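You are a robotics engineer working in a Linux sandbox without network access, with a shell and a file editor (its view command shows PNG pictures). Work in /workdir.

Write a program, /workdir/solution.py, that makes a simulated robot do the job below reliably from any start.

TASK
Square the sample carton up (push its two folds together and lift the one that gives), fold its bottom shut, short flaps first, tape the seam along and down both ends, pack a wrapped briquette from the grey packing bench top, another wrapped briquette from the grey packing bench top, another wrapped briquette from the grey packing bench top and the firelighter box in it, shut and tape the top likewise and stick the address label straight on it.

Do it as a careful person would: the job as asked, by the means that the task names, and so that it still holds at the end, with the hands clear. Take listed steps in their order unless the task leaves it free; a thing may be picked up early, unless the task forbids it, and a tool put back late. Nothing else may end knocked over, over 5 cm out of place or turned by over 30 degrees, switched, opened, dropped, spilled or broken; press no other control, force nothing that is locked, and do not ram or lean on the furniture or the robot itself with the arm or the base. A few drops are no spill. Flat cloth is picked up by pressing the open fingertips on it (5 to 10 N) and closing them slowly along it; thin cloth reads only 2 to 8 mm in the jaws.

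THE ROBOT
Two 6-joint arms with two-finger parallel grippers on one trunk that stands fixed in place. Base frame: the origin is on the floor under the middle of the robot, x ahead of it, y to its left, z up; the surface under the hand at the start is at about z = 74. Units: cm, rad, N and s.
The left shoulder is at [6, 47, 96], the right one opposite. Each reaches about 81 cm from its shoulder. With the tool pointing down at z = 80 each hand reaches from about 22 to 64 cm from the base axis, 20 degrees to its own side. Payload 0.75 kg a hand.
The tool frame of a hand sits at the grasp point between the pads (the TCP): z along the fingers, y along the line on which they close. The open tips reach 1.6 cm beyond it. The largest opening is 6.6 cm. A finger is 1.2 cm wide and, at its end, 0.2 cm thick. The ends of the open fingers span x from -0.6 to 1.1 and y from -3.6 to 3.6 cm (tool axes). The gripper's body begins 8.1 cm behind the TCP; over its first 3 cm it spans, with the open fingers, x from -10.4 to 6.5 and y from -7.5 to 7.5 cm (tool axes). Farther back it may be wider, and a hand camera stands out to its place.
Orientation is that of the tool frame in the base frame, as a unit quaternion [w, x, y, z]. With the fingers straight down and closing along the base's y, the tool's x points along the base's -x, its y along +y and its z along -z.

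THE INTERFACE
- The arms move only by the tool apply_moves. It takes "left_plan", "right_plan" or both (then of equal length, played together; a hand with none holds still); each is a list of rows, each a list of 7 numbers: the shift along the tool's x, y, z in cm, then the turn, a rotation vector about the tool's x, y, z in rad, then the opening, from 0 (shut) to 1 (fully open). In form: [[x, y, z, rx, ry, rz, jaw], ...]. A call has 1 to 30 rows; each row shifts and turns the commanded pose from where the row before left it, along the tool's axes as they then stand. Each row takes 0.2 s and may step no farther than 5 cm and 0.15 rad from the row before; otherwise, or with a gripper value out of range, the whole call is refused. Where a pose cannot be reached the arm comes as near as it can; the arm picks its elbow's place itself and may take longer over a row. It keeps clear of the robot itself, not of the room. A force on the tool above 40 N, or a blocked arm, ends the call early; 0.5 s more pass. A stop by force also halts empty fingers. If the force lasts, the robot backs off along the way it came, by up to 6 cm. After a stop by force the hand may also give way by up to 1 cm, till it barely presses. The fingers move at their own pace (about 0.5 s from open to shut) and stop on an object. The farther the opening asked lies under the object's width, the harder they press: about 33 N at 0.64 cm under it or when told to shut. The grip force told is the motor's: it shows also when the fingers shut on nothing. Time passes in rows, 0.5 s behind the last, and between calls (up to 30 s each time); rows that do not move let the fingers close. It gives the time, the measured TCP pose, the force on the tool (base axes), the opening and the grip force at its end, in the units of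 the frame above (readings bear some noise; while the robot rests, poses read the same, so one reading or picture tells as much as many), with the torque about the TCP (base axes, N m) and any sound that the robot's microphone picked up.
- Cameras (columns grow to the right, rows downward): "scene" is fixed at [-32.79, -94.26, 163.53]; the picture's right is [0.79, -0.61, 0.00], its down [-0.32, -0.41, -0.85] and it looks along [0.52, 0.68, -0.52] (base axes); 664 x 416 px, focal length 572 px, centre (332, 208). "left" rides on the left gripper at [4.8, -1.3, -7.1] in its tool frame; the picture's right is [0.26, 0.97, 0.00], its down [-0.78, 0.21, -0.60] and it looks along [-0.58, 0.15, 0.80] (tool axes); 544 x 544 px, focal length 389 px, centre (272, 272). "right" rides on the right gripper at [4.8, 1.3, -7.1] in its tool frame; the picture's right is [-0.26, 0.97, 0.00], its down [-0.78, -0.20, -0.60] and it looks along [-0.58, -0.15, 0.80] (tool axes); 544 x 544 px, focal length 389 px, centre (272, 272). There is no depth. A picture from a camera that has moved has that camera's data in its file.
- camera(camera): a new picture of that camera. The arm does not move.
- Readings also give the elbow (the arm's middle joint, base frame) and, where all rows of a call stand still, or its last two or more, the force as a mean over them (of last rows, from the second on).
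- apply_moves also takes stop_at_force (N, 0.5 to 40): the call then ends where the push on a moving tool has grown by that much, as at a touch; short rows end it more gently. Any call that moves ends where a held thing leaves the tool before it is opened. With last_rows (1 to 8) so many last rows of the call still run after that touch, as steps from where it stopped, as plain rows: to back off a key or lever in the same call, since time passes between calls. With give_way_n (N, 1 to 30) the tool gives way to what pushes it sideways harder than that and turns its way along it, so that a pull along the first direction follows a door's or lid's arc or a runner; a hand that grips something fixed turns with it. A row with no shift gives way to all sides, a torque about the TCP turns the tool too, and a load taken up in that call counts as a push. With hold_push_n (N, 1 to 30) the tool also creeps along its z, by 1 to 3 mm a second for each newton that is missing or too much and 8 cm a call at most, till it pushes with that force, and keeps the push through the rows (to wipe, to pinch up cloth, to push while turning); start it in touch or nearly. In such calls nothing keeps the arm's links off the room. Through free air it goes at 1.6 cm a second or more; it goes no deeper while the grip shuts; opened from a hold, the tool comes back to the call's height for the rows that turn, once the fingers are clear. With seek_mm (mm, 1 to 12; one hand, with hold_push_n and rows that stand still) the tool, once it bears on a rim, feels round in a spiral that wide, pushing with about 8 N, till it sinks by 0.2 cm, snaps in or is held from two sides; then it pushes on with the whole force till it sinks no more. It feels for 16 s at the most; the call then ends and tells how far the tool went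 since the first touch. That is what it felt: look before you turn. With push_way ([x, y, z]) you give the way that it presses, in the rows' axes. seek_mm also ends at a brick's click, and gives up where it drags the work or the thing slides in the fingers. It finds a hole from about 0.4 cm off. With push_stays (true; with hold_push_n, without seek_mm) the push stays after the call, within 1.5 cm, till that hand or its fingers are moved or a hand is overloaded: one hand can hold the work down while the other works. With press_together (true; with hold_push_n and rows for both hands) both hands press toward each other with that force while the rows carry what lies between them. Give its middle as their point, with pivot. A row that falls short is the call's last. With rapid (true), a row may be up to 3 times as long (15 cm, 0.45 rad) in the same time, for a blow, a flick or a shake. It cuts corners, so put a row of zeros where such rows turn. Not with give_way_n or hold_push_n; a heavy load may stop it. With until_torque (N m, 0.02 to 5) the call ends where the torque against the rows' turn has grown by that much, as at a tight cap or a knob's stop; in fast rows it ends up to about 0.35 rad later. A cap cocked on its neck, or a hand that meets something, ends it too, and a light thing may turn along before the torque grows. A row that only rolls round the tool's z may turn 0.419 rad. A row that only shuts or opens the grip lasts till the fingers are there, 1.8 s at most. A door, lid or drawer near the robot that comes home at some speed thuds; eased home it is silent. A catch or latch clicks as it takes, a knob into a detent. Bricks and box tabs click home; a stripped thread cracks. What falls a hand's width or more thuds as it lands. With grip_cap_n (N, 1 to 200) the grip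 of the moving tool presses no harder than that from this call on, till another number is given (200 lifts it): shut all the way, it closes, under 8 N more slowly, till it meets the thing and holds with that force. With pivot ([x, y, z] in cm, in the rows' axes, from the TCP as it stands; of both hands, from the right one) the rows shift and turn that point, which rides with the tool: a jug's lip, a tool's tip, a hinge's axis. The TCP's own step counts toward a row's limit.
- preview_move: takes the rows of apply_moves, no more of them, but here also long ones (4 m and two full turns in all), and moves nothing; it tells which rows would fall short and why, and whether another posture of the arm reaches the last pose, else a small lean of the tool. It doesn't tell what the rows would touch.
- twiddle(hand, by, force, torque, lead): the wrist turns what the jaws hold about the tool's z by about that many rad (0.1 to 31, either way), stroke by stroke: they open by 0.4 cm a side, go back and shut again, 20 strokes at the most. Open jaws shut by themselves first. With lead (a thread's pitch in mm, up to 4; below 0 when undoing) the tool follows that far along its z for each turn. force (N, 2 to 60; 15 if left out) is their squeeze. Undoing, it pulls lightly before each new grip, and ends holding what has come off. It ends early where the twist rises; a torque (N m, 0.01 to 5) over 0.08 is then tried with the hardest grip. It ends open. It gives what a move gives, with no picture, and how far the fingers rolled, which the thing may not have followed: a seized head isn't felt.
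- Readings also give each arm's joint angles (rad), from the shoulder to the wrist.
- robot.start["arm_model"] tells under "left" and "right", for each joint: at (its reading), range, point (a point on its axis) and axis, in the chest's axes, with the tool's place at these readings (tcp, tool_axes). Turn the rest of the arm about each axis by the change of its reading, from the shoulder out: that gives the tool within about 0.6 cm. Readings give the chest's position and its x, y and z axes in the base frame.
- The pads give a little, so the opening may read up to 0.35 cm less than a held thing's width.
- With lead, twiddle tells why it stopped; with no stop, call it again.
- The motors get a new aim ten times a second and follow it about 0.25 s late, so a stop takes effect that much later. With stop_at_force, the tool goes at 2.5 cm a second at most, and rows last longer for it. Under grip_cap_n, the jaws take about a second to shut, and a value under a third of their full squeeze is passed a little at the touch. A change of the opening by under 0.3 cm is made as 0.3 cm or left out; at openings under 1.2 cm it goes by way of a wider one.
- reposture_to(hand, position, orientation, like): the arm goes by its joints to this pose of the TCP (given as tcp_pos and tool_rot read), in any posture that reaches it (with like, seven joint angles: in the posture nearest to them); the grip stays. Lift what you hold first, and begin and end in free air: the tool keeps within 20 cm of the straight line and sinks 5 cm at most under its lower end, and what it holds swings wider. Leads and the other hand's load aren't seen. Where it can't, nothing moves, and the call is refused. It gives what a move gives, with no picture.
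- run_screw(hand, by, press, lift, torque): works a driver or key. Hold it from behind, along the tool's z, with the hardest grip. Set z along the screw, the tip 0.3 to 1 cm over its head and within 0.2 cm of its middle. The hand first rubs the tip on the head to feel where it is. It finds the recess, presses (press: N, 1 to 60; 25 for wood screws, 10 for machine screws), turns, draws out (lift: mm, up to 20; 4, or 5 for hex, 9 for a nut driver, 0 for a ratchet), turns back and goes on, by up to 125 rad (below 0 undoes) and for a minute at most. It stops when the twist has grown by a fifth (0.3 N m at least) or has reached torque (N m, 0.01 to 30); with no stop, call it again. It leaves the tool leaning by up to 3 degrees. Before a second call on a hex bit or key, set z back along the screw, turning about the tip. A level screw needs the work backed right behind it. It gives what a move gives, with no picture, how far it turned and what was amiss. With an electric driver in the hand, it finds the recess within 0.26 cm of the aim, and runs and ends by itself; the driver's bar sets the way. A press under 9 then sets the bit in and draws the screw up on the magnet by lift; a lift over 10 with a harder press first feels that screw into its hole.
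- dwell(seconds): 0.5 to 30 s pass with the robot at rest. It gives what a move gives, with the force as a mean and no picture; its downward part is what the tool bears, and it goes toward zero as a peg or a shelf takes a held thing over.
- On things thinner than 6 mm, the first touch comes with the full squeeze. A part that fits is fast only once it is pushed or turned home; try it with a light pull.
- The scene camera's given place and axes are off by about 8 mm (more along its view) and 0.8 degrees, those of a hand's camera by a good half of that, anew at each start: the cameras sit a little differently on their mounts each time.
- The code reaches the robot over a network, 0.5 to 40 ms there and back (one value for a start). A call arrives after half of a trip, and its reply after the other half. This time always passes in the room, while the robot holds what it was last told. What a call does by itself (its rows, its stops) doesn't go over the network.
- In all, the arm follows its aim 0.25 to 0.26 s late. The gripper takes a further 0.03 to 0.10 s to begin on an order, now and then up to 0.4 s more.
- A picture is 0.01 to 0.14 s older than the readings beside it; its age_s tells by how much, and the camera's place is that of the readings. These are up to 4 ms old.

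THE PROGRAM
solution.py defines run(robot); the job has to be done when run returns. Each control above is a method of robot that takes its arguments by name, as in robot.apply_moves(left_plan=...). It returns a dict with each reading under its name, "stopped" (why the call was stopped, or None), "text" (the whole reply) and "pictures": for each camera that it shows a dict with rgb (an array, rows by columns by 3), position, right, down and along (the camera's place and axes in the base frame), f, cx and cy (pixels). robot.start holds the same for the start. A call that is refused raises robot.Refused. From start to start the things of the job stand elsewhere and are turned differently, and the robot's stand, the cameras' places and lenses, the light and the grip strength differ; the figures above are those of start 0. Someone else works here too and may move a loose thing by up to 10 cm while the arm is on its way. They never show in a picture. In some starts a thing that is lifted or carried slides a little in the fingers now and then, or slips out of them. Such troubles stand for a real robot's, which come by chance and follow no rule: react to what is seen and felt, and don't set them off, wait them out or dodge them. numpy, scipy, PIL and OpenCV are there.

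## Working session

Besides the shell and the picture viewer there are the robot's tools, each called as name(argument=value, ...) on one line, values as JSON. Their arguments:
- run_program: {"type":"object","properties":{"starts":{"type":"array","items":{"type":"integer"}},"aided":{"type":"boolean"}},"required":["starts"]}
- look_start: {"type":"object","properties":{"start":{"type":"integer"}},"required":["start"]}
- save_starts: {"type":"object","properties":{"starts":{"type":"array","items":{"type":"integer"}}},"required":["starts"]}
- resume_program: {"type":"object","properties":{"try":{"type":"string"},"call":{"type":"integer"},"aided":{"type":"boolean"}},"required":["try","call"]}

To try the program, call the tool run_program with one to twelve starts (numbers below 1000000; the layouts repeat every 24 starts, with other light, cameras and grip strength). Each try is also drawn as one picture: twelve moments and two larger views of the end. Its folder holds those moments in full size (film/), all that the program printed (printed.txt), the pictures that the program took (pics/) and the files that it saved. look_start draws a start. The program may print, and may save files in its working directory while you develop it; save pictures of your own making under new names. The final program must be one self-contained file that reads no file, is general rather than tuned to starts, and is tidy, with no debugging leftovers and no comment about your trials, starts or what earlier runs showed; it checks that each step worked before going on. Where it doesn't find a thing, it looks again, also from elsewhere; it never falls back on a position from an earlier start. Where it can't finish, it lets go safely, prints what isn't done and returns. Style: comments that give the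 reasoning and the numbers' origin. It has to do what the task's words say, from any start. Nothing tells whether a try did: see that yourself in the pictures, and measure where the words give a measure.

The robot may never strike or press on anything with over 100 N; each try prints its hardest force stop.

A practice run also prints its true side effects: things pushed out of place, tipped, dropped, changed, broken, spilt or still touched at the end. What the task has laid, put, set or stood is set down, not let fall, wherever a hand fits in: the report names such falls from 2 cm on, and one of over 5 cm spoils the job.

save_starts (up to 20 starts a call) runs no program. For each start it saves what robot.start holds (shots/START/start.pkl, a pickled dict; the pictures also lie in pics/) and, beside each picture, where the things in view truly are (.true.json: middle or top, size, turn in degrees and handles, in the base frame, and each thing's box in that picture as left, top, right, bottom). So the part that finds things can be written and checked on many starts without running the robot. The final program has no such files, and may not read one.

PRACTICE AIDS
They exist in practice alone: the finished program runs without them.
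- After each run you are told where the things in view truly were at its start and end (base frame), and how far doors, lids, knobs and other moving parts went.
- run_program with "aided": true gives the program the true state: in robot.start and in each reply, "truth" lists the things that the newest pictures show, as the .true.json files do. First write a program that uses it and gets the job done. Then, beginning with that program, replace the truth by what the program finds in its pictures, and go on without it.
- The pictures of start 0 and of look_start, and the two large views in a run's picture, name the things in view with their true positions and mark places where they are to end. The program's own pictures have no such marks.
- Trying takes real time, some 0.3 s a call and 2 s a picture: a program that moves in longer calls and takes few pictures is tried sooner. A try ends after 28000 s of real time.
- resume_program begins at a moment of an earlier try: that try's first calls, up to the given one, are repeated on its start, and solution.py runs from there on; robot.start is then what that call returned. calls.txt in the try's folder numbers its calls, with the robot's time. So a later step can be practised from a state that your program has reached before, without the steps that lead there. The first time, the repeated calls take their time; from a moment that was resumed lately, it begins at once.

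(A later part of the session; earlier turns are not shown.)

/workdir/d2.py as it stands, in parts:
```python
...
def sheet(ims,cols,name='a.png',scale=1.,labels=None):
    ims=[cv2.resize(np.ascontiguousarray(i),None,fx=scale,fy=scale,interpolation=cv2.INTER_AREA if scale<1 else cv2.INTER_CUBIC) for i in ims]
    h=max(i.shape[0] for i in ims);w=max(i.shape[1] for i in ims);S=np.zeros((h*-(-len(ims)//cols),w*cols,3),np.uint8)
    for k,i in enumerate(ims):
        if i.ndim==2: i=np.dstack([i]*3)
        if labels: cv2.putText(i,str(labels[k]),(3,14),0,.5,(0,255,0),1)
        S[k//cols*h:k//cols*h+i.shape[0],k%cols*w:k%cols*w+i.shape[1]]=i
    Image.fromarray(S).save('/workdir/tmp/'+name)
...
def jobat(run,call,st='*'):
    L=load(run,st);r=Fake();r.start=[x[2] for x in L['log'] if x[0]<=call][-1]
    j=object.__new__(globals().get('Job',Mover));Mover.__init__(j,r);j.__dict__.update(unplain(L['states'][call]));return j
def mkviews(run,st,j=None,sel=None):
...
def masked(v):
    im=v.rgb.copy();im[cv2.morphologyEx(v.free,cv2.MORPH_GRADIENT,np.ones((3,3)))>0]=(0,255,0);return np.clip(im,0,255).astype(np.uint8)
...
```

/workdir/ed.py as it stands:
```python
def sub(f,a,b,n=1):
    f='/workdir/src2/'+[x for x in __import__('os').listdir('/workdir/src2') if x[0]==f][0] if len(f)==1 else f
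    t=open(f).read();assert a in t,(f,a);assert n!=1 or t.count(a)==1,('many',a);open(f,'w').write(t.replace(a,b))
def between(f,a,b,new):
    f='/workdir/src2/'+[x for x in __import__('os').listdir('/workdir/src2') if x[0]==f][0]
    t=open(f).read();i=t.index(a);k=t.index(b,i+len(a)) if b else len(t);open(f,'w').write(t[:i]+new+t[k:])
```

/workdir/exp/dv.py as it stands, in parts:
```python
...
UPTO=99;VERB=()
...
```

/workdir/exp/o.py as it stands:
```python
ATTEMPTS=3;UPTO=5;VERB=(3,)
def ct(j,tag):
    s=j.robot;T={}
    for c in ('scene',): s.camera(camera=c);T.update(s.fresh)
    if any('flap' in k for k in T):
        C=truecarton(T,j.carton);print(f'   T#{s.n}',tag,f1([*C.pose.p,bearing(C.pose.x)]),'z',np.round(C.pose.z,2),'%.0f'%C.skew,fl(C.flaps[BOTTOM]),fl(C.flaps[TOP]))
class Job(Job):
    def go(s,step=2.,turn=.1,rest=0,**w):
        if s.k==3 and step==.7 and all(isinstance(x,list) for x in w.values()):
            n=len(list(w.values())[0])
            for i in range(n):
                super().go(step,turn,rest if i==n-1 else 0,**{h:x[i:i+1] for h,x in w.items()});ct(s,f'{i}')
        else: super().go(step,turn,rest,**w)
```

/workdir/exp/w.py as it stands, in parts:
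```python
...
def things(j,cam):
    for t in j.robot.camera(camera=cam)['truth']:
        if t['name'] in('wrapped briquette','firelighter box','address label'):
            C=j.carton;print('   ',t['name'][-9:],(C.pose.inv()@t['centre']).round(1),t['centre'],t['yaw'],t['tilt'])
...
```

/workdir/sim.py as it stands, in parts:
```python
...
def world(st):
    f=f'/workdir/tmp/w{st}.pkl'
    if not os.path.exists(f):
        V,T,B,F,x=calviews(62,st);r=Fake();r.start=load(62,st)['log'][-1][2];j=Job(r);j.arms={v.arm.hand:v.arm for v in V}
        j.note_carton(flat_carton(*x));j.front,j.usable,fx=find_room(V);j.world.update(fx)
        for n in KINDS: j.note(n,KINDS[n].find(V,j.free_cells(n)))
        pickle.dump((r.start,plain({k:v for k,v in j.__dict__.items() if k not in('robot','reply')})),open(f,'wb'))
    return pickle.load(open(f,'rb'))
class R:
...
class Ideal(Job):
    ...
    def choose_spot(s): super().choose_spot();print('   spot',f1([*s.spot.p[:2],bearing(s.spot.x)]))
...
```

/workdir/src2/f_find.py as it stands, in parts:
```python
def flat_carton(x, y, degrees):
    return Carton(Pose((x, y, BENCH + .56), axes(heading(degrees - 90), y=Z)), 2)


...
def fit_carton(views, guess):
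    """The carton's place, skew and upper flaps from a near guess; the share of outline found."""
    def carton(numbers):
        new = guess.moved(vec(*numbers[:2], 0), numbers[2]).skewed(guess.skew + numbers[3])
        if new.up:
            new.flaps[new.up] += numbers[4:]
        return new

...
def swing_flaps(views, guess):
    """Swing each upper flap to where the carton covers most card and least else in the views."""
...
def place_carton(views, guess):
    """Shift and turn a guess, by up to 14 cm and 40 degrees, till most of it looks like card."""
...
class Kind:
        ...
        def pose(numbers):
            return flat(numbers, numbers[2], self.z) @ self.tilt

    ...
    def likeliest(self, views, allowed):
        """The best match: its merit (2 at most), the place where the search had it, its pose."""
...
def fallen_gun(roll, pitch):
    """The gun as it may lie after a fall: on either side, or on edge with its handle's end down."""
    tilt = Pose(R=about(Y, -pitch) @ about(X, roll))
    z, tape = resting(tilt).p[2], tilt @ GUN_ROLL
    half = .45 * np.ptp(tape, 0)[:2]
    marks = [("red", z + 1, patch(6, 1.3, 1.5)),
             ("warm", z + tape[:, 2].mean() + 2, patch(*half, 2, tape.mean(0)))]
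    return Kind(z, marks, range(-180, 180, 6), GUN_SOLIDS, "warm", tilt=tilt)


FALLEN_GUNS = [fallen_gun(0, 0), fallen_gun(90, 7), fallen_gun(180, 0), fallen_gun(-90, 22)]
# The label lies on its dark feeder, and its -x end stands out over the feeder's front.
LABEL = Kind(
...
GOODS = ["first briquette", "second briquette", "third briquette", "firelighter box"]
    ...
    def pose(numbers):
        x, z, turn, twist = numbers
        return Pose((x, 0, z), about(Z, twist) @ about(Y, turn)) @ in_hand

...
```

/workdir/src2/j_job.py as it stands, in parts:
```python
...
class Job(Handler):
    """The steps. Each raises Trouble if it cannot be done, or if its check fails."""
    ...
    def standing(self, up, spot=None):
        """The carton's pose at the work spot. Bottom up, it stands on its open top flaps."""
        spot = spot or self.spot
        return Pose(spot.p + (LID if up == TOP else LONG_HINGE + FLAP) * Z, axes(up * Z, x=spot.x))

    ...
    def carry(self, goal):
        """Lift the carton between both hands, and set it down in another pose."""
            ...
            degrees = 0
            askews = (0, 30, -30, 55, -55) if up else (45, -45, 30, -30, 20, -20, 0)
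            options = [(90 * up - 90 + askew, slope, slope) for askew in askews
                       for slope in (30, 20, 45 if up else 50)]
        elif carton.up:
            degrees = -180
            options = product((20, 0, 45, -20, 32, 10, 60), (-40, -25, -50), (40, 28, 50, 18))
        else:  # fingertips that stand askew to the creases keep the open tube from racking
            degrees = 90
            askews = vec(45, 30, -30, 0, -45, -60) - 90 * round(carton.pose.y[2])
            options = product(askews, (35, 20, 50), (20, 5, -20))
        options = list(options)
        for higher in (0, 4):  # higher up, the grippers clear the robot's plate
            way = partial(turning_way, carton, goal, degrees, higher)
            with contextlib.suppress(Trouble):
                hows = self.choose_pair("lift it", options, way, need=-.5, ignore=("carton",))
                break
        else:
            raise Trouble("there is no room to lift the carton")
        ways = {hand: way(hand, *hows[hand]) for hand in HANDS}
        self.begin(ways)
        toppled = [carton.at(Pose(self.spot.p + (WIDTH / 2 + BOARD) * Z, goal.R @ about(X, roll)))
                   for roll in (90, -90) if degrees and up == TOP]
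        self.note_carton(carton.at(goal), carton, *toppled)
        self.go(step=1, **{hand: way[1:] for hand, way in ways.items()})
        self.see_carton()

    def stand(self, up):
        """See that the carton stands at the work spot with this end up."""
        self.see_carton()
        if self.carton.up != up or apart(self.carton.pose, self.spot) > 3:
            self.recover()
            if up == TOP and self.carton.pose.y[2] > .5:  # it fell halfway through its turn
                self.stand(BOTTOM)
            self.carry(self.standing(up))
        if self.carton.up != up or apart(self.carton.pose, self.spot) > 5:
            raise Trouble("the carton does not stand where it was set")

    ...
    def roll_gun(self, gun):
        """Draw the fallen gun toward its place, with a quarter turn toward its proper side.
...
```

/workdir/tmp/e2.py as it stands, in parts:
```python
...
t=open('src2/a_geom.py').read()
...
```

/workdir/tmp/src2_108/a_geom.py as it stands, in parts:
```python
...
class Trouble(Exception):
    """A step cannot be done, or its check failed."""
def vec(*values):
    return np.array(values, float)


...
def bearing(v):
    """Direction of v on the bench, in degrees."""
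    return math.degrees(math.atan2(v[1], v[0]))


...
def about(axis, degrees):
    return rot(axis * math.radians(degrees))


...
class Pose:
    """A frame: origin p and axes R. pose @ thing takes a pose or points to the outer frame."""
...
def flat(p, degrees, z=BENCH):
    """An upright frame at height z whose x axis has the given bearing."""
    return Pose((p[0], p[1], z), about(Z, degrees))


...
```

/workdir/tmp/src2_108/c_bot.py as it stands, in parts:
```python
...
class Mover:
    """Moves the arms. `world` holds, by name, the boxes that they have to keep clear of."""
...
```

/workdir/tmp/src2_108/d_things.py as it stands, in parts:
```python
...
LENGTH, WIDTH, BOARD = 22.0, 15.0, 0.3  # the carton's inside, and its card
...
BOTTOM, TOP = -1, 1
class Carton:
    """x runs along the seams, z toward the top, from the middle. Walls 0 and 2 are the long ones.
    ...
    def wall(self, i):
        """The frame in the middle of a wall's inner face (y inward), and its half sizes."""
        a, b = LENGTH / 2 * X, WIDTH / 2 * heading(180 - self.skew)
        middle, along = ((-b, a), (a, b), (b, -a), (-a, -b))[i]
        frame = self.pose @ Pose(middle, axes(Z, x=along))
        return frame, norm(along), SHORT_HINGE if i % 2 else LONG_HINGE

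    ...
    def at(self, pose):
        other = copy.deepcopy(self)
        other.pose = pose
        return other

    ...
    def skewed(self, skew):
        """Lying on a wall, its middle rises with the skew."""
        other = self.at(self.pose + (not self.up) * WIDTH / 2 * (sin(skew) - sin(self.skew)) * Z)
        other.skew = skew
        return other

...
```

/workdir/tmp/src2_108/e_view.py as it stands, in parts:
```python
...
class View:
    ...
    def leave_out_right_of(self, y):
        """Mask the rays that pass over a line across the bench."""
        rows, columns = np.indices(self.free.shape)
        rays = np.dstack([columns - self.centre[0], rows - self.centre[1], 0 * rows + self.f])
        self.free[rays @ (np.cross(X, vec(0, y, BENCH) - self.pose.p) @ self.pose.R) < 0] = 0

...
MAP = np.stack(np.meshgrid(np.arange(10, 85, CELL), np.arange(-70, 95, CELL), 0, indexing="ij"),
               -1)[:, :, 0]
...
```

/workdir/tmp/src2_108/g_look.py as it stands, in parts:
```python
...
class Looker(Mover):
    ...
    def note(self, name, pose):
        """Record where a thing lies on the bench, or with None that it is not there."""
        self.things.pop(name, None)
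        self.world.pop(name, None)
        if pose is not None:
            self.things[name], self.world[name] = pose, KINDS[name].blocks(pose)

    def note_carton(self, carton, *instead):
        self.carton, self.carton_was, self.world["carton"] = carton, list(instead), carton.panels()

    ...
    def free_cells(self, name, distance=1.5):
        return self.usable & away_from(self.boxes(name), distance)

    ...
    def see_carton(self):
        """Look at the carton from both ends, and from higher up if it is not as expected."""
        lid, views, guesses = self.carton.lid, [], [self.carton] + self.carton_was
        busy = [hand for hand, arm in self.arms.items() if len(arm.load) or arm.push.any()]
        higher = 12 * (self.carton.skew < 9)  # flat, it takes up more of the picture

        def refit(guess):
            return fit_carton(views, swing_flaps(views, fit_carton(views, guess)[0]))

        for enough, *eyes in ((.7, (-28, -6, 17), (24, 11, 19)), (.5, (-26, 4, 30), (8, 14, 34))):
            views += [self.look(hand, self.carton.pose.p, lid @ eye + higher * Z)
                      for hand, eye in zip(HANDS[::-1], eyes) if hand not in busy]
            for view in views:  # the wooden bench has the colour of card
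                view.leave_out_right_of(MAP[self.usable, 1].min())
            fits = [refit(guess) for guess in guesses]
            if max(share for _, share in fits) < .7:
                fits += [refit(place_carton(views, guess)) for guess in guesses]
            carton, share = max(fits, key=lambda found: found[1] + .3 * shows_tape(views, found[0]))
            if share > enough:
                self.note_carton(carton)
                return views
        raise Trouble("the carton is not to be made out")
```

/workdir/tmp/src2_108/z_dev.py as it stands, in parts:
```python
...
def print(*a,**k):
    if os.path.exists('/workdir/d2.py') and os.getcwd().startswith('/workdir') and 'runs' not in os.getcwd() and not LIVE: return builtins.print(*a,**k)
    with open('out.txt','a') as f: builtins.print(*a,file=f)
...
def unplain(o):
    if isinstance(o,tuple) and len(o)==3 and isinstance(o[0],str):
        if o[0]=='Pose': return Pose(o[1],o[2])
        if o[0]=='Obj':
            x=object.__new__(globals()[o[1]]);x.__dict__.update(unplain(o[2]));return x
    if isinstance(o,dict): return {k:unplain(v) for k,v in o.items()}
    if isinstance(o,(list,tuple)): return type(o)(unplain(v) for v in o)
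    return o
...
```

View /workdir/tmp/a.png

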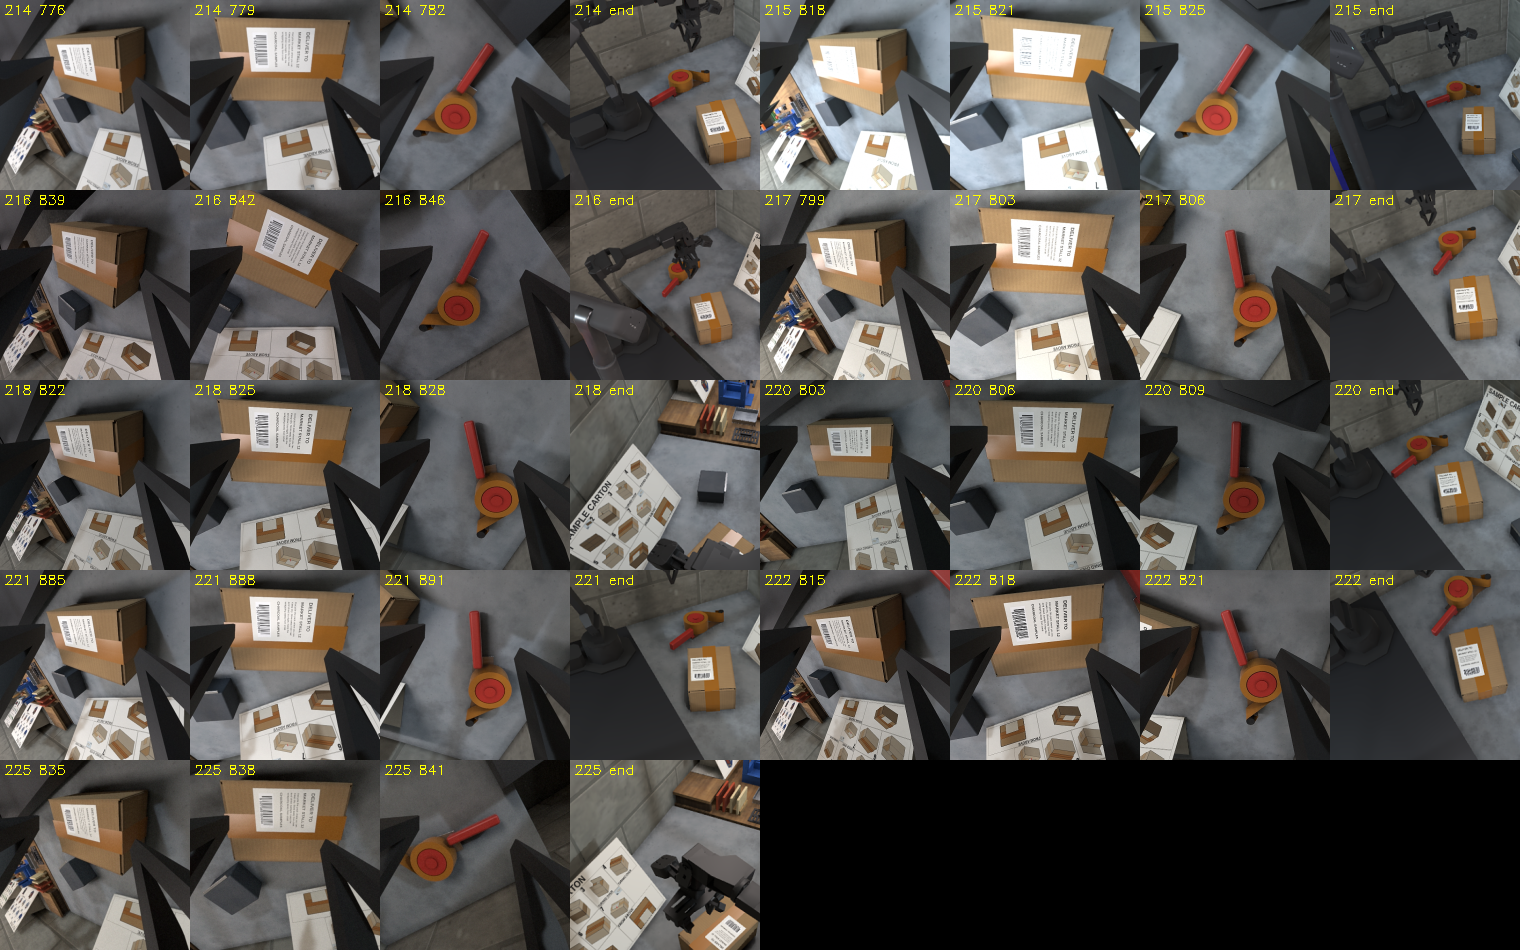

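```bash
cd /workdir && sed -n 112,160p src2/f_find.py; sed -n 1,72p src2/d_things.py; sed -n 600,775p src2/j_job.py
```

```text
    """

    def __init__(self, z, marks, bearings, solids, colour, boxes=(), spheres=(), width=0.0,
                 tilt=Pose()):
        self.z, self.marks, self.bearings, self.tilt = z, marks, bearings, tilt
        self.solids, self.colour, self.boxes = solids, colour, boxes
        self.spheres, self.width = vec(*spheres), width

    def blocks(self, pose):
        return [block(pose, *corners) for corners in self.boxes]

    def refine(self, views, p, degrees):
        def pose(numbers):
            return flat(numbers, numbers[2], self.z) @ self.tilt

        views = sorted(views, key=lambda view: not view.sees(p) or norm(view.pose.p - p) / 999)[:4]
        numbers, share, _ = fit(views, lambda n: [pose(n) @ solid for solid in self.solids],
                                self.colour, vec(p[0], p[1], degrees), vec(1, 1, 8), (12, 8, 5, 4))
        return pose(numbers), share

    def likeliest(self, views, allowed):
        """The best match: its merit (2 at most), the place where the search had it, its pose."""
        layers = [(from_above(views, colour, z), pattern) for colour, z, pattern in self.marks]
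        matches = []
        for bearings in np.array_split(self.bearings, 2):  # the search may have it end for end
            score, p, degrees = search(layers, bearings, allowed)
            pose, share = self.refine(views, p + self.z * Z, degrees)
            matches.append((score + share * (score > .36 and share > .25), p, pose))
        return max(matches, key=lambda match: match[0])

    def find(self, views, allowed):
        for _ in range(4):
            merit, p, pose = self.likeliest(views, allowed)
            if merit > .8:
                return pose
            allowed = allowed & (norm(MAP - p) > 4)
        return None


def brick(low, high):
    return corners_of(block(Pose(), low, high))


BRIQUETTE = Kind(
    z=BENCH + 1.9, bearings=range(0, 180, 10), colour="solid", width=3.64,
    marks=[("card", 76.4, patch(4.6, 1.6, 1.5)), ("solid", 76, patch(6, 1.9, 1.5))],
    solids=[np.vstack([r * RING[:, ::-1] + u * X
                       for u, r in ((-5.9, 1.4), (-4.7, 1.9), (4.7, 1.9), (5.9, 1.4))])],
    boxes=[((-6, -1.9, -1.9), (6, 1.9, 1.9))],


# ----------------------------------------------------------------------------------------------
# The things of the job. Their sizes were measured in calibrated hand pictures.
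# ----------------------------------------------------------------------------------------------

LENGTH, WIDTH, BOARD = 22.0, 15.0, 0.3  # the carton's inside, and its card
LONG_HINGE, SHORT_HINGE = 5.1, 4.7  # from the middle of the walls to the flaps' creases
LID = 5.25  # and to the outside of the shut flaps
FLAP = 7.55
BOTTOM, TOP = -1, 1


class Carton:
    """x runs along the seams, z toward the top, from the middle. Walls 0 and 2 are the long ones.

    As the flat carton lies, wall 0 is on the bench and x points to the left fold.
    """

    def __init__(self, pose, skew):
        self.pose, self.skew = pose, skew  # skew: degrees between the walls at the two folds
        self.flaps = {end: np.zeros(4) for end in (BOTTOM, TOP)}  # degrees inward

    def wall(self, i):
        """The frame in the middle of a wall's inner face (y inward), and its half sizes."""
        a, b = LENGTH / 2 * X, WIDTH / 2 * heading(180 - self.skew)
        middle, along = ((-b, a), (a, b), (b, -a), (-a, -b))[i]
        frame = self.pose @ Pose(middle, axes(Z, x=along))
        return frame, norm(along), SHORT_HINGE if i % 2 else LONG_HINGE

    def flap(self, end, i, degrees=None):
        """The frame on a flap's crease: z out along the flap, y to its inner side."""
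        frame, _, hinge = self.wall(i)
        a = self.flaps[end][i] if degrees is None else degrees
        return frame @ Pose(end * hinge * Z, axes((0, sin(a), end * cos(a)), x=end * X))

    def panels(self):
        boxes = []
        for i in range(4):
            frame, half, hinge = self.wall(i)
            boxes.append(block(frame, (-half, -BOARD, -hinge), (half, 0, hinge)))
            boxes += [block(self.flap(end, i), (BOARD - half, -BOARD, 0), (half - BOARD, 0, FLAP))
                      for end in (BOTTOM, TOP)]
        return boxes

    def points(self):
        grid = vec(*product(np.linspace(-1, 1, 5), [0], (-1, 0, 1)))
        return np.vstack([frame @ (half * grid) for frame, half in self.panels()])

    def at(self, pose):
        other = copy.deepcopy(self)
        other.pose = pose
        return other

    def moved(self, shift, degrees):
        return self.at(Pose(self.pose.p + shift, about(Z, degrees) @ self.pose.R))

    def skewed(self, skew):
        """Lying on a wall, its middle rises with the skew."""
        other = self.at(self.pose + (not self.up) * WIDTH / 2 * (sin(skew) - sin(self.skew)) * Z)
        other.skew = skew
        return other

    @property
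    def up(self):
        """The end that is uppermost, or 0 while the carton lies on a wall."""
        return round(self.pose.z[2])

    @property
    def lid(self):
        """The upright frame in the middle of the upper end's seam, once that is shut."""
        return Pose(self.pose.p + LID * Z, axes(Z, x=self.pose.x))
            self.see(name, "left")
        if not first_fit(self.things[name]):
            raise Trouble(f"the left hand cannot take the {name}")
        hold, way_round = first_fit(self.things[name])
        way = ways(hold, way_round)["left"]
        self.pick("left", name, hold)
        self.begin({"left": way})
        for aim in way[1:]:
            self.go(step=1, turn=.05, left=aim)
            if self.lag("left")[2] < -.7:  # it has come to rest on something that has rolled there
                break
        self.check_hold("left")
        self.packed.append(name)
        self.let_go("left", .8)
        self.go(step=1, left=[self.aim("left").back(4), way[0].pose])
        self.note_carton(self.carton)

    # -- the label

    def labelling_ways(self):
        """A hand, and its ways to peel the label off and to lay it on; None if there is no room."""
        label, lid = self.things["label"], self.carton.lid

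        def clear(hand, way, thing, bend):
            room, paths = self.rate({hand: way}, touch=(thing,))
            return room > .25 and abs(paths[hand][:, 4]).min() >= bend

        # A nearly straight wrist steers the label less surely, so it is second choice.
        for bend, swing, hand, way_round in product((.15, 0), (0, 20, -20, 35, -35), HANDS[::-1],
                                                    (-1, 1)):
            peeling = peeling_way(label, way_round, swing)
            if clear(hand, peeling, "label", bend):
                # The leaflet shows it lengthwise on one long flap; this keeps 1 cm to the edge.
                for turn, across in product((0, 180), (3, -3)):
                    laying = laying_way(lid @ flat((0, across), turn, 0), way_round, swing)
                    if clear(hand, laying, "carton", bend):
                        return hand, peeling, laying
        return None

    def push_aside(self):
        """Push the shut carton along its seam till it no longer stands before the label."""
        carton, lid = self.carton, self.carton.lid
        for off in range(6, 21, 2):
            self.note_carton(carton.moved((off - 1) * lid.x, 0))
            if self.labelling_ways():
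                break
        self.note_carton(carton)

        def ways(hand, degrees):
            R = lean(lid.x, degrees)
            stages = (-2.5, 2), (-2.5, -5), (off, -5), (off - 3, -5), (off - 3, 2)
            return {hand: [Aim(placed(R, TOE, lid @ (on - LENGTH / 2, 0, up)), OPEN)
                           for on, up in stages]}

        pushing = self.plan("push the carton aside", product(HANDS, (25, 40)), ways, .5,
                            ignore=("carton",))
        self.begin(pushing)
        self.note_carton(carton.moved(off * lid.x, 0), carton)
        self.go(step=.7, **{hand: way[1:] for hand, way in pushing.items()})
        self.see_carton()

    def peel_label(self):
        self.see("label", self.nearer_hand("label"))
        if not self.labelling_ways():
            self.push_aside()
        if not self.labelling_ways():
            raise Trouble("there is no room to take the label")
        hand, way, laying = self.labelling_ways()
        self.begin({hand: way})
        self.go(step=.7, rest=2, **{hand: way[1]})
        self.grip(hand, 0)
        self.burden(hand, "label", Aim(self.things["label"].inv() @ way[1].pose))
        self.laying, self.label_taken = (hand, way, laying), True
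        self.go(step=.5, **{hand: way[2:]})

    def lay_label(self):
        hand, _, way = self.laying
        self.begin({hand: way})
        self.go(step=.5, rest=2, **{hand: way[1:-3]})
        self.burden(hand)
        self.laying = None
        self.go(rest=3, **{hand: way[-3]})
        self.go(step=.5, **{hand: way[-2:]})

    def stuck_label(self):
        """The label's pose on the carton, or None if it is not there."""
        lid, views = self.carton.lid, []
        for eye in ((0, 8, 25), (8, 3, 31)):
            views.append(self.look("left", lid.p, lid @ eye))
            label = STUCK_LABEL.find(views, norm((MAP - lid.p)[..., :2]) < 8)
            if label:
                return label
        return None

    def label(self):
        self.see_carton()
        if not (self.laying or self.label_taken and self.stuck_label()):
            self.peel_label()
        if self.laying:
            self.lay_label()
        label = self.stuck_label()
        if not label:
            raise Trouble("the label is not to be seen on the carton")
        self.press_on(label)

    def check_label(self):
        self.see_carton()
        label = self.stuck_label()
        if not label or abs(label.x @ self.carton.lid.y) > sin(8):
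            raise Trouble("the label does not lie straight on the carton")

    def press_on(self, label):
        """Dab the label all over with 12 N, from its middle outward so that it lies flat."""
        spots = (0, 0), (0, 5.4), (2.3, 2), (4.6, 5.4), (-2.3, 2), (-4.6, 5.4)  # along, opening
        dab = (2.5, 0), (.5, 0), (.5, 12), (.5, 12), (.5, 12), (.5, 0), (2.5, 0)  # up, force

        def ways(turn):
            R = lean(turn * label.x, 0)
            return {"left": [Aim(placed(R, BALL, label @ (along, 0, up)), gap, -force * Z)
                             for along, gap in spots for up, force in dab]}

        chosen = self.plan("press the label on", [(1,), (-1,)], ways, touch=("carton",))
        self.follow(chosen, step=.7)

    # -- the whole

    def steps(self):
        def shut(end, name):
            return [(f"fold the {name}'s short flaps", self.fold_short, end),
                    (f"fold the {name}'s long flaps", self.fold_long, end),
                    (f"tack the {name} shut", self.tack, end), (f"tape the {name}", self.tape, end)]

        return [("find the things", self.survey), ("make room", self.make_room),
                ("square the carton", self.square), *shut(BOTTOM, "bottom"),
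                ("turn the carton over and open its top", self.open_top),
                *[(f"pack the {name}", self.pack, n) for n, name in enumerate(GOODS)],
                *shut(TOP, "top"), ("stick the label on", self.label),
                ("have it straight", self.check_label)]

    def finish(self):
        self.recover()
        if self.laying:  # a label that could not be laid on goes back to its feeder
            hand, peeling, _ = self.laying
            self.follow({hand: peeling[::-1]}, step=.5)
            self.burden(hand)
            self.laying = None
        for hand in HANDS:
            self.park(hand)

    def attempt(self, what, step, *args):
        """Whether a step worked. After each failure the hands are freed and it begins anew."""
        for failures in range(ATTEMPTS):
            self.slack = min(.4 * failures, 1)  # the hull is about that much larger than the hand
            try:
                step(*args)
                return True
            except (Trouble, self.robot.Refused, ValueError) as trouble:  # the last: a fit failed
                print(f"Trying to {what}: {trouble}.")
                with contextlib.suppress(Trouble, self.robot.Refused):
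                    self.recover()
        return False


def run(robot):
    """Do the steps in their order. Whatever happens, end with the gun back and the hands clear."""
    job = Job(robot)
    steps = job.steps()
    while steps and job.attempt(*steps[0]):
        del steps[0]
    tidying = [("put the tape gun back", job.return_gun)] if job.gun_home else []
    tidying.append(("get the hands clear", job.finish))
    steps += [step for step in tidying if not job.attempt(*step)]
    if steps:
        print("Not done: " + "; ".join(step[0] for step in steps) + ".")
    else:
        print("The carton is packed, taped and labelled.")
```

```bash
cd /workdir && cat > tmp/e1.py <<'E'
from ed import *
sub('d','''    @property
    def up(self):''','''    def toppled(self):
        """The standing carton as it would lie on either long wall."""
        middle = flat(self.pose.p, 0).p + (WIDTH / 2 + BOARD) * Z
        return [self.at(Pose(middle, self.pose.R @ about(X, roll))) for roll in (90, -90)]

    @property
    def up(self):''')
sub('j','''        toppled = [carton.at(Pose(self.spot.p + (WIDTH / 2 + BOARD) * Z, goal.R @ about(X, roll)))
                   for roll in (90, -90) if degrees and up == TOP]
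''','''        toppled = carton.at(goal).toppled() if degrees and up == TOP else []
''')
sub('j','''            degrees = 90
''','''            degrees = -90 * up * round(carton.pose.y[2]) * -1
''')
sub('g','''        raise Trouble("the carton is not to be made out")''','''        if self.carton.up and all(guess.up for guess in guesses):  # for the next look
            self.carton_was += self.carton.toppled()
        raise Trouble("the carton is not to be made out")''')
E
PYTHONPATH=. python3 tmp/e1.py
cat > tmp/q1.py <<'E'
exec(open('d2.py').read())
j=jobat(109,266,219);V=mkviews(109,219,j,lambda p:252<p['n']<=266)
for v in V: v.leave_out_right_of(MAP[j.usable,1].min())
c=flat_carton(30,20,90).skewed(90);print(c.pose.y,(c.pose.R@about(X,90))[:,2])
def refit(views,g): return fit_carton(views, swing_flaps(views, fit_carton(views, g)[0]))
ims=[]
for n in(2,4):
  for g in j.carton.toppled():
    for f in(53,0):
        g.flaps[BOTTOM][:]=f,90,0,90
        C,s=refit(V[:n],place_carton(V[:n],g));print(n,f,C.pose.p,C.pose.y,bearing(C.pose.x),C.skew,s)
E
./py tmp/q1.py
```

```text
[0. 0. 1.] [ 0.  0. -1.]
2 53 [34.  27.6 81.8] [ 0. -0. -1.] 59.99533487338095 87.54743341430404 0.6363636363636364
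2 0 [34.02 27.58 81.8 ] [ 0. -0. -1.] 60.01682850981674 87.6390347788706 0.7534883720930232
2 53 [33.96 27.57 81.8 ] [ 0. -0.  1.] 60.27776255830046 92.46326511644922 0.6264591439688716
2 0 [33.96 27.56 81.8 ] [ 0. -0.  1.] 60.578794744200984 92.53559209805532 0.6299212598425197
4 53 [34.03 27.75 81.8 ] [ 0. -0. -1.] 59.23223049039948 87.8620756477657 0.5629820051413882
4 0 [34.08 27.71 81.8 ] [ 0. -0. -1.] 59.27890448198713 87.85506769664123 0.7350835322195705
4 53 [34.03 27.69 81.8 ] [ 0. -0.  1.] 60.202351229293534 92.11512456326355 0.5516483516483517
4 0 [34.01 27.66 81.8 ] [ 0. -0.  1.] 60.484831386357875 92.40374361475104 0.5698689956331878
```

```bash
cd /workdir && cat > tmp/e1.py <<'E'
from ed import *
sub('j',' * -1\n','\n')
sub('g','''        if self.carton.up and all(guess.up for guess in guesses):  # for the next look
            self.carton_was += self.carton.toppled()
''','''        if all(guess.up for guess in guesses):  # the next look also asks whether it has fallen over
            unfolded = copy.deepcopy(self.carton)
            unfolded.flaps[unfolded.up][::2] = 0
            self.carton_was += self.carton.toppled() + unfolded.toppled()
''')
sub('j','askews = vec(45, 30, -30, 0, -45, -60) - 90 * round(carton.pose.y[2])','askews = np.sign(degrees) * vec(45, 30, -30, 0, -45, -60) - 90 * round(carton.pose.y[2])')
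E
PYTHONPATH=. python3 tmp/e1.py; echo "ATTEMPTS=4;UPTO=5" > exp/o.py; grep -n "#2[3-6][0-9]" runs/109_start219/out.txt | head; sed -n 248,256p runs/109_start219/calls.txt
```

```text
115:  #233 carton [37.0 19.5 63.6] 88 [-2 98 94 101] sh 0.65 err [-0.3 -0.3 0.0 -0.5] true 87 [-1 97 -1 98]
116:#235 reposture right [-0.08 -0.06  0.   -0.03  0.04 -0.02 -0.01]
117:  #266 carton [37.0 19.5 63.6] 88 [53 98 94 101] sh 0.12 err [2.7 -8.6 4.8 4.0] true 87 [-1 97 -0 96]
118:  !! #266  < wrapped fold_long see_carton see_carton>
120:#267 reposture left [ 0.    0.01  0.    0.01 -0.   -0.    0.  ]
121:#268 reposture right [ 0.    0.02  0.    0.01 -0.    0.    0.  ]
248 414.4 s apply_moves
249 415.3 s apply_moves
250 416.3 s apply_moves
251 417.1 s apply_moves
252 442.6 s dwell
253 445.6 s apply_moves
254 446.9 s apply_moves
255 450.3 s apply_moves
256 451.3 s dwell
```

```bash
cd /workdir && cat > exp/o.py <<'E'
ATTEMPTS=4;UPTO=5
_m=main
def main(j):
    j.carton.flaps[BOTTOM][2]=0;j.note_carton(j.carton);_m(j)
E
./m 109:219 254
```

```text
(no output)
```

resume_program(try="109_start219", call=254, aided=true)

```text
start 219: the program ran to its end; ended at 670 s after 91 calls; force stops 0; side effects: none; picture: runs/110_start219/film.png
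truly, at the start (base frame, cm): wrapped briquette middle [29.9, -13.8, 75.9], turned -15.0 degrees; sample carton inside top [34.6, 29.6, 81.8], turned -78.0 degrees; wrapped briquette middle [27.6, -25.0, 75.9], turned -136.0 degrees; wrapped briquette middle [26.5, -3.2, 75.9], turned -23.0 degrees; firelighter box middle [40.0, -24.5, 75.5], turned -141.0 degrees; address label middle [47.0, -10.4, 81.5], turned -53.0 degrees; sample carton back bottom flap middle [33.5, 14.0, 75.1], turned to 0.0 degrees (shut 90.0, open 0.0); sample carton back wall middle [42.2, 15.9, 75.1], turned to 178.0 degrees (shut 90.0, open 0.0); sample carton right bottom flap middle [34.6, 10.6, 74.4], turned to -0.0 degrees (shut 90.0, open 0.0); sample carton right wall middle [42.9, 12.4, 74.4], turned to 2.0 degrees (shut 90.0, open 0.0); sample carton front bottom flap middle [30.3, 28.6, 74.2], turned to 0.0 degrees (shut 90.0, open 0.0); label feeder middle [49.1, -8.8, 77.7], turned -53.0 degrees; sample carton back top flap middle [50.8, 17.8, 75.1], turned to 0.0 degrees (shut 90.0, open 0.0); sample carton left bottom flap middle [29.9, 32.1, 74.8], turned to 0.0 degrees (shut 90.0, open 0.0); sample carton left wall middle [38.2, 34.0, 74.8], turned to 2.0 degrees (shut 90.0, open 0.0); sample carton right top flap middle [51.2, 14.3, 74.4], turned to -0.0 degrees (shut 90.0, open 0.0)
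truly, at the end (base frame, cm): sample carton middle [30.9, 23.3, 86.6], turned -115.0 degrees; wrapped briquette middle [29.8, -33.7, 75.9], turned 30.0 degrees; wrapped briquette middle [27.6, -25.0, 75.9], turned -136.0 degrees; wrapped briquette middle [29.9, -13.8, 75.9], turned -15.0 degrees; firelighter box middle [40.0, -24.5, 75.5], turned -141.0 degrees; address label middle [47.0, -10.4, 81.5], turned -53.0 degrees; sample carton front bottom flap middle [33.7, 22.0, 94.0], turned to 52.6 degrees (shut 90.0, open 0.0); sample carton left bottom flap middle [40.8, 26.5, 91.0], turned to 95.6 degrees (shut 90.0, open 0.0); sample carton left wall middle [42.6, 29.8, 86.6], turned to 87.8 degrees (shut 90.0, open 0.0); sample carton back bottom flap middle [41.8, 17.5, 94.0], turned to 53.2 degrees (shut 90.0, open 0.0); sample carton right bottom flap middle [34.7, 13.0, 91.0], turned to 95.6 degrees (shut 90.0, open 0.0); sample carton left top flap middle [42.6, 29.8, 78.2], turned to 0.0 degrees (shut 90.0, open 0.0); sample carton back wall middle [44.5, 16.2, 86.6], turned to 92.2 degrees (shut 90.0, open 0.0); sample carton front top flap middle [30.9, 23.3, 77.8], turned to 0.3 degrees (shut 90.0, open 0.0); red tape gun middle [38.7, 53.1, 76.9], turned 11.0 degrees; sample carton right wall middle [32.9, 9.6, 86.6], turned to 87.8 degrees (shut 90.0, open 0.0)
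truly, parts that move: sample carton back bottom flap turns from 90 (shut) to 0 (open) degrees: 0 at the start, -1 to 90.5 on the way, 53.2 at the end; sample carton back wall turns from 90 (shut) to 0 (open) degrees: 178 at the start, 45 to 178 on the way, 92.2 at the end; sample carton right bottom flap turns from 90 (shut) to 0 (open) degrees: -0 at the start, -0 to 172 on the way, 95.6 at the end; sample carton right wall turns from 90 (shut) to 0 (open) degrees: 2 at the start, 2 to 135 on the way, 87.8 at the end; sample carton front bottom flap turns from 90 (shut) to 0 (open) degrees: 0 at the start, -1.5 to 90.4 on the way, 52.6 at the end; sample carton back top flap turns from 90 (shut) to 0 (open) degrees: 0 at the start, -1.9 to 2.6 on the way, 1.6 at the end; sample carton left bottom flap turns from 90 (shut) to 0 (open) degrees: 0 at the start, 0 to 172 on the way, 95.6 at the end; sample carton left wall turns from 90 (shut) to 0 (open) degrees: 2 at the start, 2 to 135 on the way, 87.8 at the end
```

```bash
cd /workdir; cut -c1-170 runs/110_start219/out.txt | grep -v reposture
```

```text
== 4 fold the bottom's long flaps @254 t=446.9
  #266 carton [37.0 19.5 63.6] 88 [53 98 0 101] sh 0.10 err [2.7 -8.6 4.8 4.0] true 87 [-1 97 -0 96]
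  !! #266  < wrapped fold_long stand see_carton see_carton>
Trying to fold the bottom's long flaps: the carton is not to be made out.
  #274 carton [34.0 27.7 59.7] 88 [0 0 0 0] sh 0.91 err [-0.3 -0.4 -0.1 0.1] true 87 [0 0 nan 0]
  #289 carton [38.1 19.5 64.3] 91 [-1 98 1 101] sh 0.86 err [-0.3 -0.3 0.0 -0.6] true 90 [-1 96 -0 96]
  #315 carton [37.6 19.5 65.0] 88 [-2 99 55 102] sh 0.90 err [-0.3 -0.3 0.0 -0.3] true 87 [-1 96 53 96]
  #341 carton [37.5 19.5 64.2] 88 [53 100 54 102] sh 0.89 err [-0.3 -0.3 0.0 -0.3] true 88 [53 96 53 96]
END 345 669.8
```

```bash
cd /workdir && cat sim.py | cut -c1-240; cat fz.py | cut -c1-240
```

```text
# ideal-robot, ideal-perception dry run of the plans: sim.py START...
exec(open('/workdir/d2.py').read())
import os,time
def world(st):
    f=f'/workdir/tmp/w{st}.pkl'
    if not os.path.exists(f):
        V,T,B,F,x=calviews(62,st);r=Fake();r.start=load(62,st)['log'][-1][2];j=Job(r);j.arms={v.arm.hand:v.arm for v in V}
        j.note_carton(flat_carton(*x));j.front,j.usable,fx=find_room(V);j.world.update(fx)
        for n in KINDS: j.note(n,KINDS[n].find(V,j.free_cells(n)))
        pickle.dump((r.start,plain({k:v for k,v in j.__dict__.items() if k not in('robot','reply')})),open(f,'wb'))
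    return pickle.load(open(f,'rb'))
class R:
    class Refused(Exception): pass
    n=0;states={};h=0
    def any(s,**kw):
        o=dict(s.start);o['stopped']=None;s.n+=1;o['left_gripper_force']=33-11*(int(st)%2);s.h=hash((s.h,repr([np.round(np.array(v)+1e-9,3).tolist() for v in kw.values() if not isinstance(v,str)])))
        for h,a in j.arms.items():
            o[h+'_joint angles']=np.insert(a.q,2,0);o[h+'_finger_gap']=KINDS[j.held[h][0]].width if h in j.held else a.gap
            for row in kw.get(h+'_plan',[]): assert np.linalg.norm(row[:3])<=5 and np.linalg.norm(row[3:6])<=.15 and 0<=row[6]<=1,row
        return o
    apply_moves=dwell=reposture_to=any
class Ideal(Job):
    def shoot(s,hand): return type("V",(),dict(mask=lambda *a,**k:0,leave_out_right_of=lambda *a:0))()
    def see(s,name,hand): p=s.things[name].p;s.look(hand,p,p+27*Z+8*unit(s.arms[hand].shoulder-p))
    def see_carton(s): return Looker.see_carton(s)
    def attempt(s,what,step,*a):
        t=time.time()
        try: step(*a)
        except Trouble as e: print('FAIL',what,e,reason(e));return False
        if time.time()-t>8: print('   slow',what,round(time.time()-t))
        return True
    def drag(s,g): a=s.carton.pose;super().drag(g);b=s.carton.pose;print('   drag',fl([*a.p[:2],bearing(a.x)]),fl([*b.p[:2],bearing(b.x)]))
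    def shift(s,n,*a): p=s.things[n].p;super().shift(n,*a);P=s.things[n];print('   shift',n[:5],fl(p[:2]),fl([*P.p[:2],bearing(P.x)]))
    def choose_spot(s): super().choose_spot();print('   spot',f1([*s.spot.p[:2],bearing(s.spot.x)]))
swing_flaps=lambda v,g:g;fit_carton=lambda v,g:(g,1);fit_held_gun=lambda v,t,g:g;taped=lambda *a:True;shows_tape=lambda *a:0
Kind.refine=lambda s,v,p,d:(flat(p,d,s.z),1)
STUCK_LABEL.find=lambda *a:j.carton.lid@flat((0,3),0,0)
ALLWHY=int(os.environ.get('W',0));Ideal.loud=int(os.environ.get('L',0));UPTO=int(os.environ.get('U',99))
for st in sys.argv[1:]:
    print('#### start',st);r=R();r.start,S=world(int(st));j=Ideal(r);j.__dict__.update(unplain(S));j.k=1;main(j);print('END hash',r.h%10**6)
# fuzzed dry run: fz.py SEED0 SEED1
src=open('/workdir/sim.py').read().split("for st in sys.argv")[0];exec(src)
WS=[24,25,26,27,28,53,30,31,56,33,58,59,60,61,39,64,65,67,44,69,70,71,86,90,105]
class Fuzz(Ideal):
    drag=Job.drag;shift=Job.shift;choose_spot=Job.choose_spot
    def see_carton(s):
        c=s.carton
        if c.skew>9: s.carton=c.moved(vec(*G.normal(0,.45,2),0),G.normal(0,1.8))
        else: s.carton=c.moved(vec(*G.normal(0,.2,2),0),G.normal(0,.5))
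        return Looker.see_carton(s)
    def attempt(s,what,step,*a):
        for n in range(5):
            s.slack=min(.4*n,1)
            try: step(*a);return True
            except Trouble as e:
                print('  trouble',what,':',e)
                try: s.recover()
                except Trouble as e: print('  recover',e)
        print('FAIL',what);return False
for seed in (range(int(sys.argv[1]),int(sys.argv[2])) if len(sys.argv)==3 else map(int,sys.argv[1].split(','))):
    st=WS[seed%25];G=np.random.default_rng(seed)
    print('#### seed',seed,'layout',st%24);r=R();r.start,S=world(st);j=Fuzz(r);j.__dict__.update(unplain(S));j.k=1
    for a in j.arms.values(): a.offset=np.radians(G.normal(0,[.4,.15,.2,1.2,.6,1.8]))
    for n,p in list(j.things.items()): j.note(n,flat(p.p+vec(*G.normal(0,.2,2),0),bearing(p.x)+G.normal(0,.7),p.p[2]))
    try: main(j)
    except Exception as e:
        import traceback;print('FAIL',traceback.format_exc()[-600:])
    sys.stdout.flush()
```

```bash
cd /workdir && cat > tmp/tp.py <<'E'
src=open('/workdir/sim.py').read().split("for st in sys.argv")[0];exec(src)
WS=[24,25,26,27,28,53,30,31,56,33,58,59,60,61,39,64,65,67,44,69,70,71,86,90,105]
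Ideal.choose_spot=Job.choose_spot;Ideal.choose=Mover.choose
for st in WS[int(sys.argv[1])::2]:
    o=''
    for k,goal in((0,TOP),(1,TOP),(0,BOTTOM),(1,BOTTOM)):
        r=R();r.start,S=world(st);j=Ideal(r);j.__dict__.update(unplain(S));j.choose_spot()
        for n in GOODS: j.note(n,None)
        c=Carton(j.standing(TOP),90);c.flaps[BOTTOM][:]=90;c=c.toppled()[k];j.note_carton(c)
        try: j.carry(j.standing(goal));o+=f' y{c.pose.y[2]:.0f}>{goal} ok'
        except Trouble as e: o+=f' y{c.pose.y[2]:.0f}>{goal} NO'
    print(st,o,flush=True)
E
time (./py tmp/tp.py 0 >tmp/o1 2>&1 & ./py tmp/tp.py 1 > tmp/o2 2>&1; wait); cat tmp/o1 tmp/o2 | grep -v ROOM| cut -d' ' -f2- | sort | uniq -c; grep NO tmp/o1 tmp/o2 | head
```

```text
      8  y1>1 NO y-1>1 NO y1>-1 ok y-1>-1 ok
     17  y1>1 NO y-1>1 ok y1>-1 ok y-1>-1 ok
tmp/o1:24  y1>1 NO y-1>1 NO y1>-1 ok y-1>-1 ok
tmp/o1:26  y1>1 NO y-1>1 ok y1>-1 ok y-1>-1 ok
tmp/o1:28  y1>1 NO y-1>1 ok y1>-1 ok y-1>-1 ok
tmp/o1:30  y1>1 NO y-1>1 NO y1>-1 ok y-1>-1 ok
tmp/o1:56  y1>1 NO y-1>1 ok y1>-1 ok y-1>-1 ok
tmp/o1:58  y1>1 NO y-1>1 NO y1>-1 ok y-1>-1 ok
tmp/o1:60  y1>1 NO y-1>1 ok y1>-1 ok y-1>-1 ok
tmp/o1:39  y1>1 NO y-1>1 ok y1>-1 ok y-1>-1 ok
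tmp/o1:65  y1>1 NO y-1>1 ok y1>-1 ok y-1>-1 ok
tmp/o1:44  y1>1 NO y-1>1 ok y1>-1 ok y-1>-1 ok
real	1m46.039s
user	3m22.877s
sys	0m1.071s
```

```bash
cd /workdir && cat > tmp/e1.py <<'E'
from ed import *
sub('j','''            degrees = -90 * up * round(carton.pose.y[2])
            askews = np.sign(degrees) * vec(45, 30, -30, 0, -45, -60) - 90 * round(carton.pose.y[2])
''','''            degrees = 90 * round(carton.pose.y[2])
            askews = np.sign(degrees) * vec(45, 30, -30, 0, -45, -60) - degrees
''')
sub('j','''            if up == TOP and self.carton.pose.y[2] > .5:  # it fell halfway through its turn
''','''            if up == TOP and not self.carton.up:  # from lying, the wrists only get it bottom up
''')
E
PYTHONPATH=. python3 tmp/e1.py; head -c 1500 tmp/fl3.py; cat > tmp/q1.py <<'E'
exec(open('d2.py').read())
j=jobat(105,714,211);V=mkviews(105,211,j,lambda p:705<p['n']<=730 and p['cam']=='left')
print([v.n for v in V],[t for t in V[1].truth if 'gun' in t['name']])
for r,p in((0,0),(90,7),(90,-12),(180,0),(-90,22),(-90,5)):
    m,_,g=fallen_gun(r,p).likeliest(V[:2],j.free_cells('tape gun',0));print(r,p,m,g.p,g.x)
sheet([masked(v) for v in V[:4]],4,scale=.6)
E
./py tmp/q1.py
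```

```text
exec(open('/workdir/fz.py').read().split("for seed in")[0])
import collections
cnt=collections.defaultdict(collections.Counter);none=collections.Counter()
for seed in range(int(sys.argv[1]),50,2):
    st=WS[seed%25];G=np.random.default_rng(seed)
    r=R();r.start,S=world(st);j=Fuzz(r);j.__dict__.update(unplain(S));j.k=1
    for n in GOODS: j.note(n,None)
    j.choose_spot();goal=j.standing(TOP)
    for h in HANDS: j.arms[h].q=j.joints(h)
    for deg in (-90,90):
        c=Carton(Pose(j.spot.p+7.8*Z,goal.R@about(X,-deg)),88);c.flaps[-1][:]=90;c=c.moved(-c.pose.z*G.uniform(0,7)+c.pose.x*G.normal(0,1),G.normal(0,6))
        for h in HANDS:
            ok=[o for o in product((0,30,-30,45,-45,60,-60,90,-90),(35,20,50),(20,5,-20,40)) if j.rate({h:turning_way(c,goal,deg,0,h,deg+o[0],*o[1:])},-.3,ignore=('carton',))[0]>-.3]
            cnt[deg,h].update(ok);none[deg,h]+=not ok
for k in cnt: print(k,none[k],cnt[k].most_common(12))
[714, 717, 720, 723, 726, 729] [{'name': 'red tape gun', 'centre': [32.4, 48.4, 83.0], 'size': [30.7, 12.5, 5.8], 'yaw': -6.0, 'tilt': 90, 'foot_top_z': [73.8, 92.3], 'handles': [[22.9, 49.5, 83.3]]}]
0 0 0.47193750739097595 [25.63 49.68 76.9 ] [ 0.82 -0.57  0.  ]
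90 7 0.42281872034072876 [24.89 50.78 76.01] [ 0.95 -0.28  0.12]
90 -12 0.9967020273208618 [23.24 49.45 83.57] [ 0.97 -0.11 -0.21]
180 0 0.35246774554252625 [26.21 49.26 76.4 ] [1.   0.03 0.  ]
-90 22 0.41226106882095337 [23.86 50.85 77.1 ] [ 0.88 -0.29  0.37]
-90 5 0.4542032480239868 [23.12 49.8  81.04] [ 0.98 -0.18  0.09]
```

View /workdir/tmp/a.png

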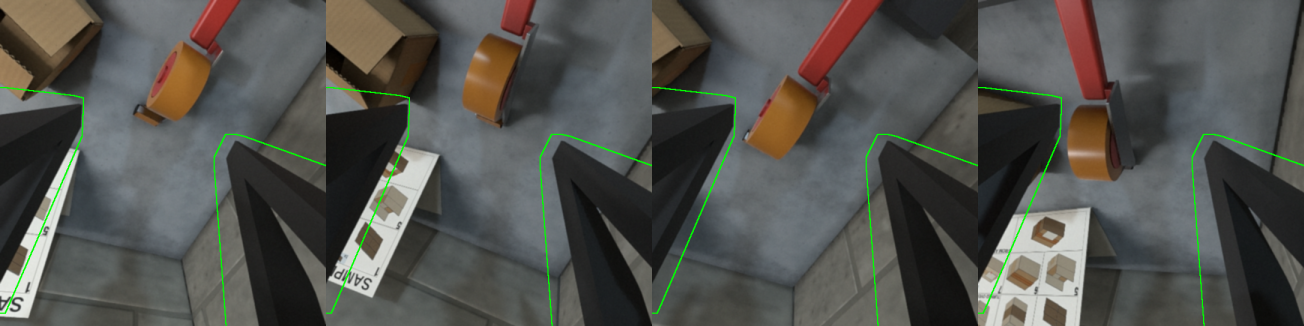

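```bash
cd /workdir && cat > tmp/e1.py <<'E'
from ed import *
sub('f','''    """The gun as it may lie after a fall: on either side, or on edge with its handle's end down."""''','''    """The gun as it may lie after a fall."""''')
sub('f','''FALLEN_GUNS = [fallen_gun(0, 0), fallen_gun(90, 7), fallen_gun(180, 0), fallen_gun(-90, 22)]
''','''# On either side; on either edge with its handle's end on the bench, or on the robot's plate.
FALLEN_GUNS = [fallen_gun(*how) for how in
               ((0, 0), (180, 0), (90, 7), (-90, 22), (90, -12), (-90, -7))]
''')
E
PYTHONPATH=. python3 tmp/e1.py; cat > tmp/q1.py <<'E'
src=open('/workdir/sim.py').read().split("for st in sys.argv")[0];exec(src)
st=1;j0=jobat(105,717,211);r=R();r.start=j0.robot.start;j=Ideal(r);j.__dict__.update({k:v for k,v in j0.__dict__.items() if k!='robot'})
g=flat((23.24,49.45),-6.5,FALLEN_GUNS[4].z)@FALLEN_GUNS[4].tilt;j.note('tape gun',g);Ideal.loud=2
j.roll_gun(g);g=j.things['tape gun'];print(g.p,g.x,g.z,j.gun_home.p)
E
./py tmp/q1.py; grep -n "left the tool" -B3 -A3 runs/108_start225/printed.txt; python3 - <<'E'
import re
L=open('/workdir/runs/108_start225/calls.txt').read().split('\n');print(';'.join(l.replace('apply_moves','a').replace(' s ',' ') for l in L[225:300]))
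E
```

```text
   roll it [3, 1, (0.2, 0.2), -4] 1.4  l/13:
[25.65 46.2  78.6 ] [ 0.99 -0.12  0.  ] [-0.06 -0.53  0.85] [35.3  53.19 76.9 ]
1:Trying to tack the bottom shut: stopped in row 20 (left hand): the held thing left the tool; the commanded pose is now the measured one.
2-The carton is packed, taped and labelled.
226 505.8 a;227 531.4 dwell;228 534.4 a;229 535.8 a;230 539.5 a;231 540.5 dwell;232 540.5 camera;233 545.7 a;234 546.7 dwell;235 546.8 camera;236 548.5 a;237 549.5 dwell;238 549.6 camera;239 550.7 a;240 551.7 dwell;241 551.8 camera;242 556.1 a;243 557.2 dwell;244 557.2 camera;245 562.2 a;246 563.2 dwell;247 563.2 camera;248 565.4 a;249 567.0 a;250 571.4 a;251 572.1 reposture_to;252 572.9 reposture_to;253 574.6 a;254 575.7 a;255 576.7 a;256 577.7 dwell;257 577.7 camera;258 584.3 a;259 585.4 a;260 586.5 dwell;261 586.5 camera;262 590.4 a;263 591.4 dwell;264 591.5 camera;265 593.8 a;266 594.8 dwell;267 594.9 camera;268 599.4 a;269 600.5 dwell;270 600.5 camera;271 604.6 a;272 605.6 dwell;273 605.6 camera;274 607.8 a;275 609.3 a;276 614.6 a;277 622.0 a;278 623.6 a;279 624.5 a;280 626.7 a;281 627.7 dwell;282 627.7 camera;283 629.9 a;284 633.9 a;285 635.8 a;286 642.1 a;287 645.5 a;288 652.0 a;289 655.6 a;290 656.5 a;291 657.6 a;292 660.2 a;293 661.1 a;294 662.0 a;295 663.0 a;296 663.9 a;297 670.7 a;298 671.8 a;299 675.1 a;300 676.9 a
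```

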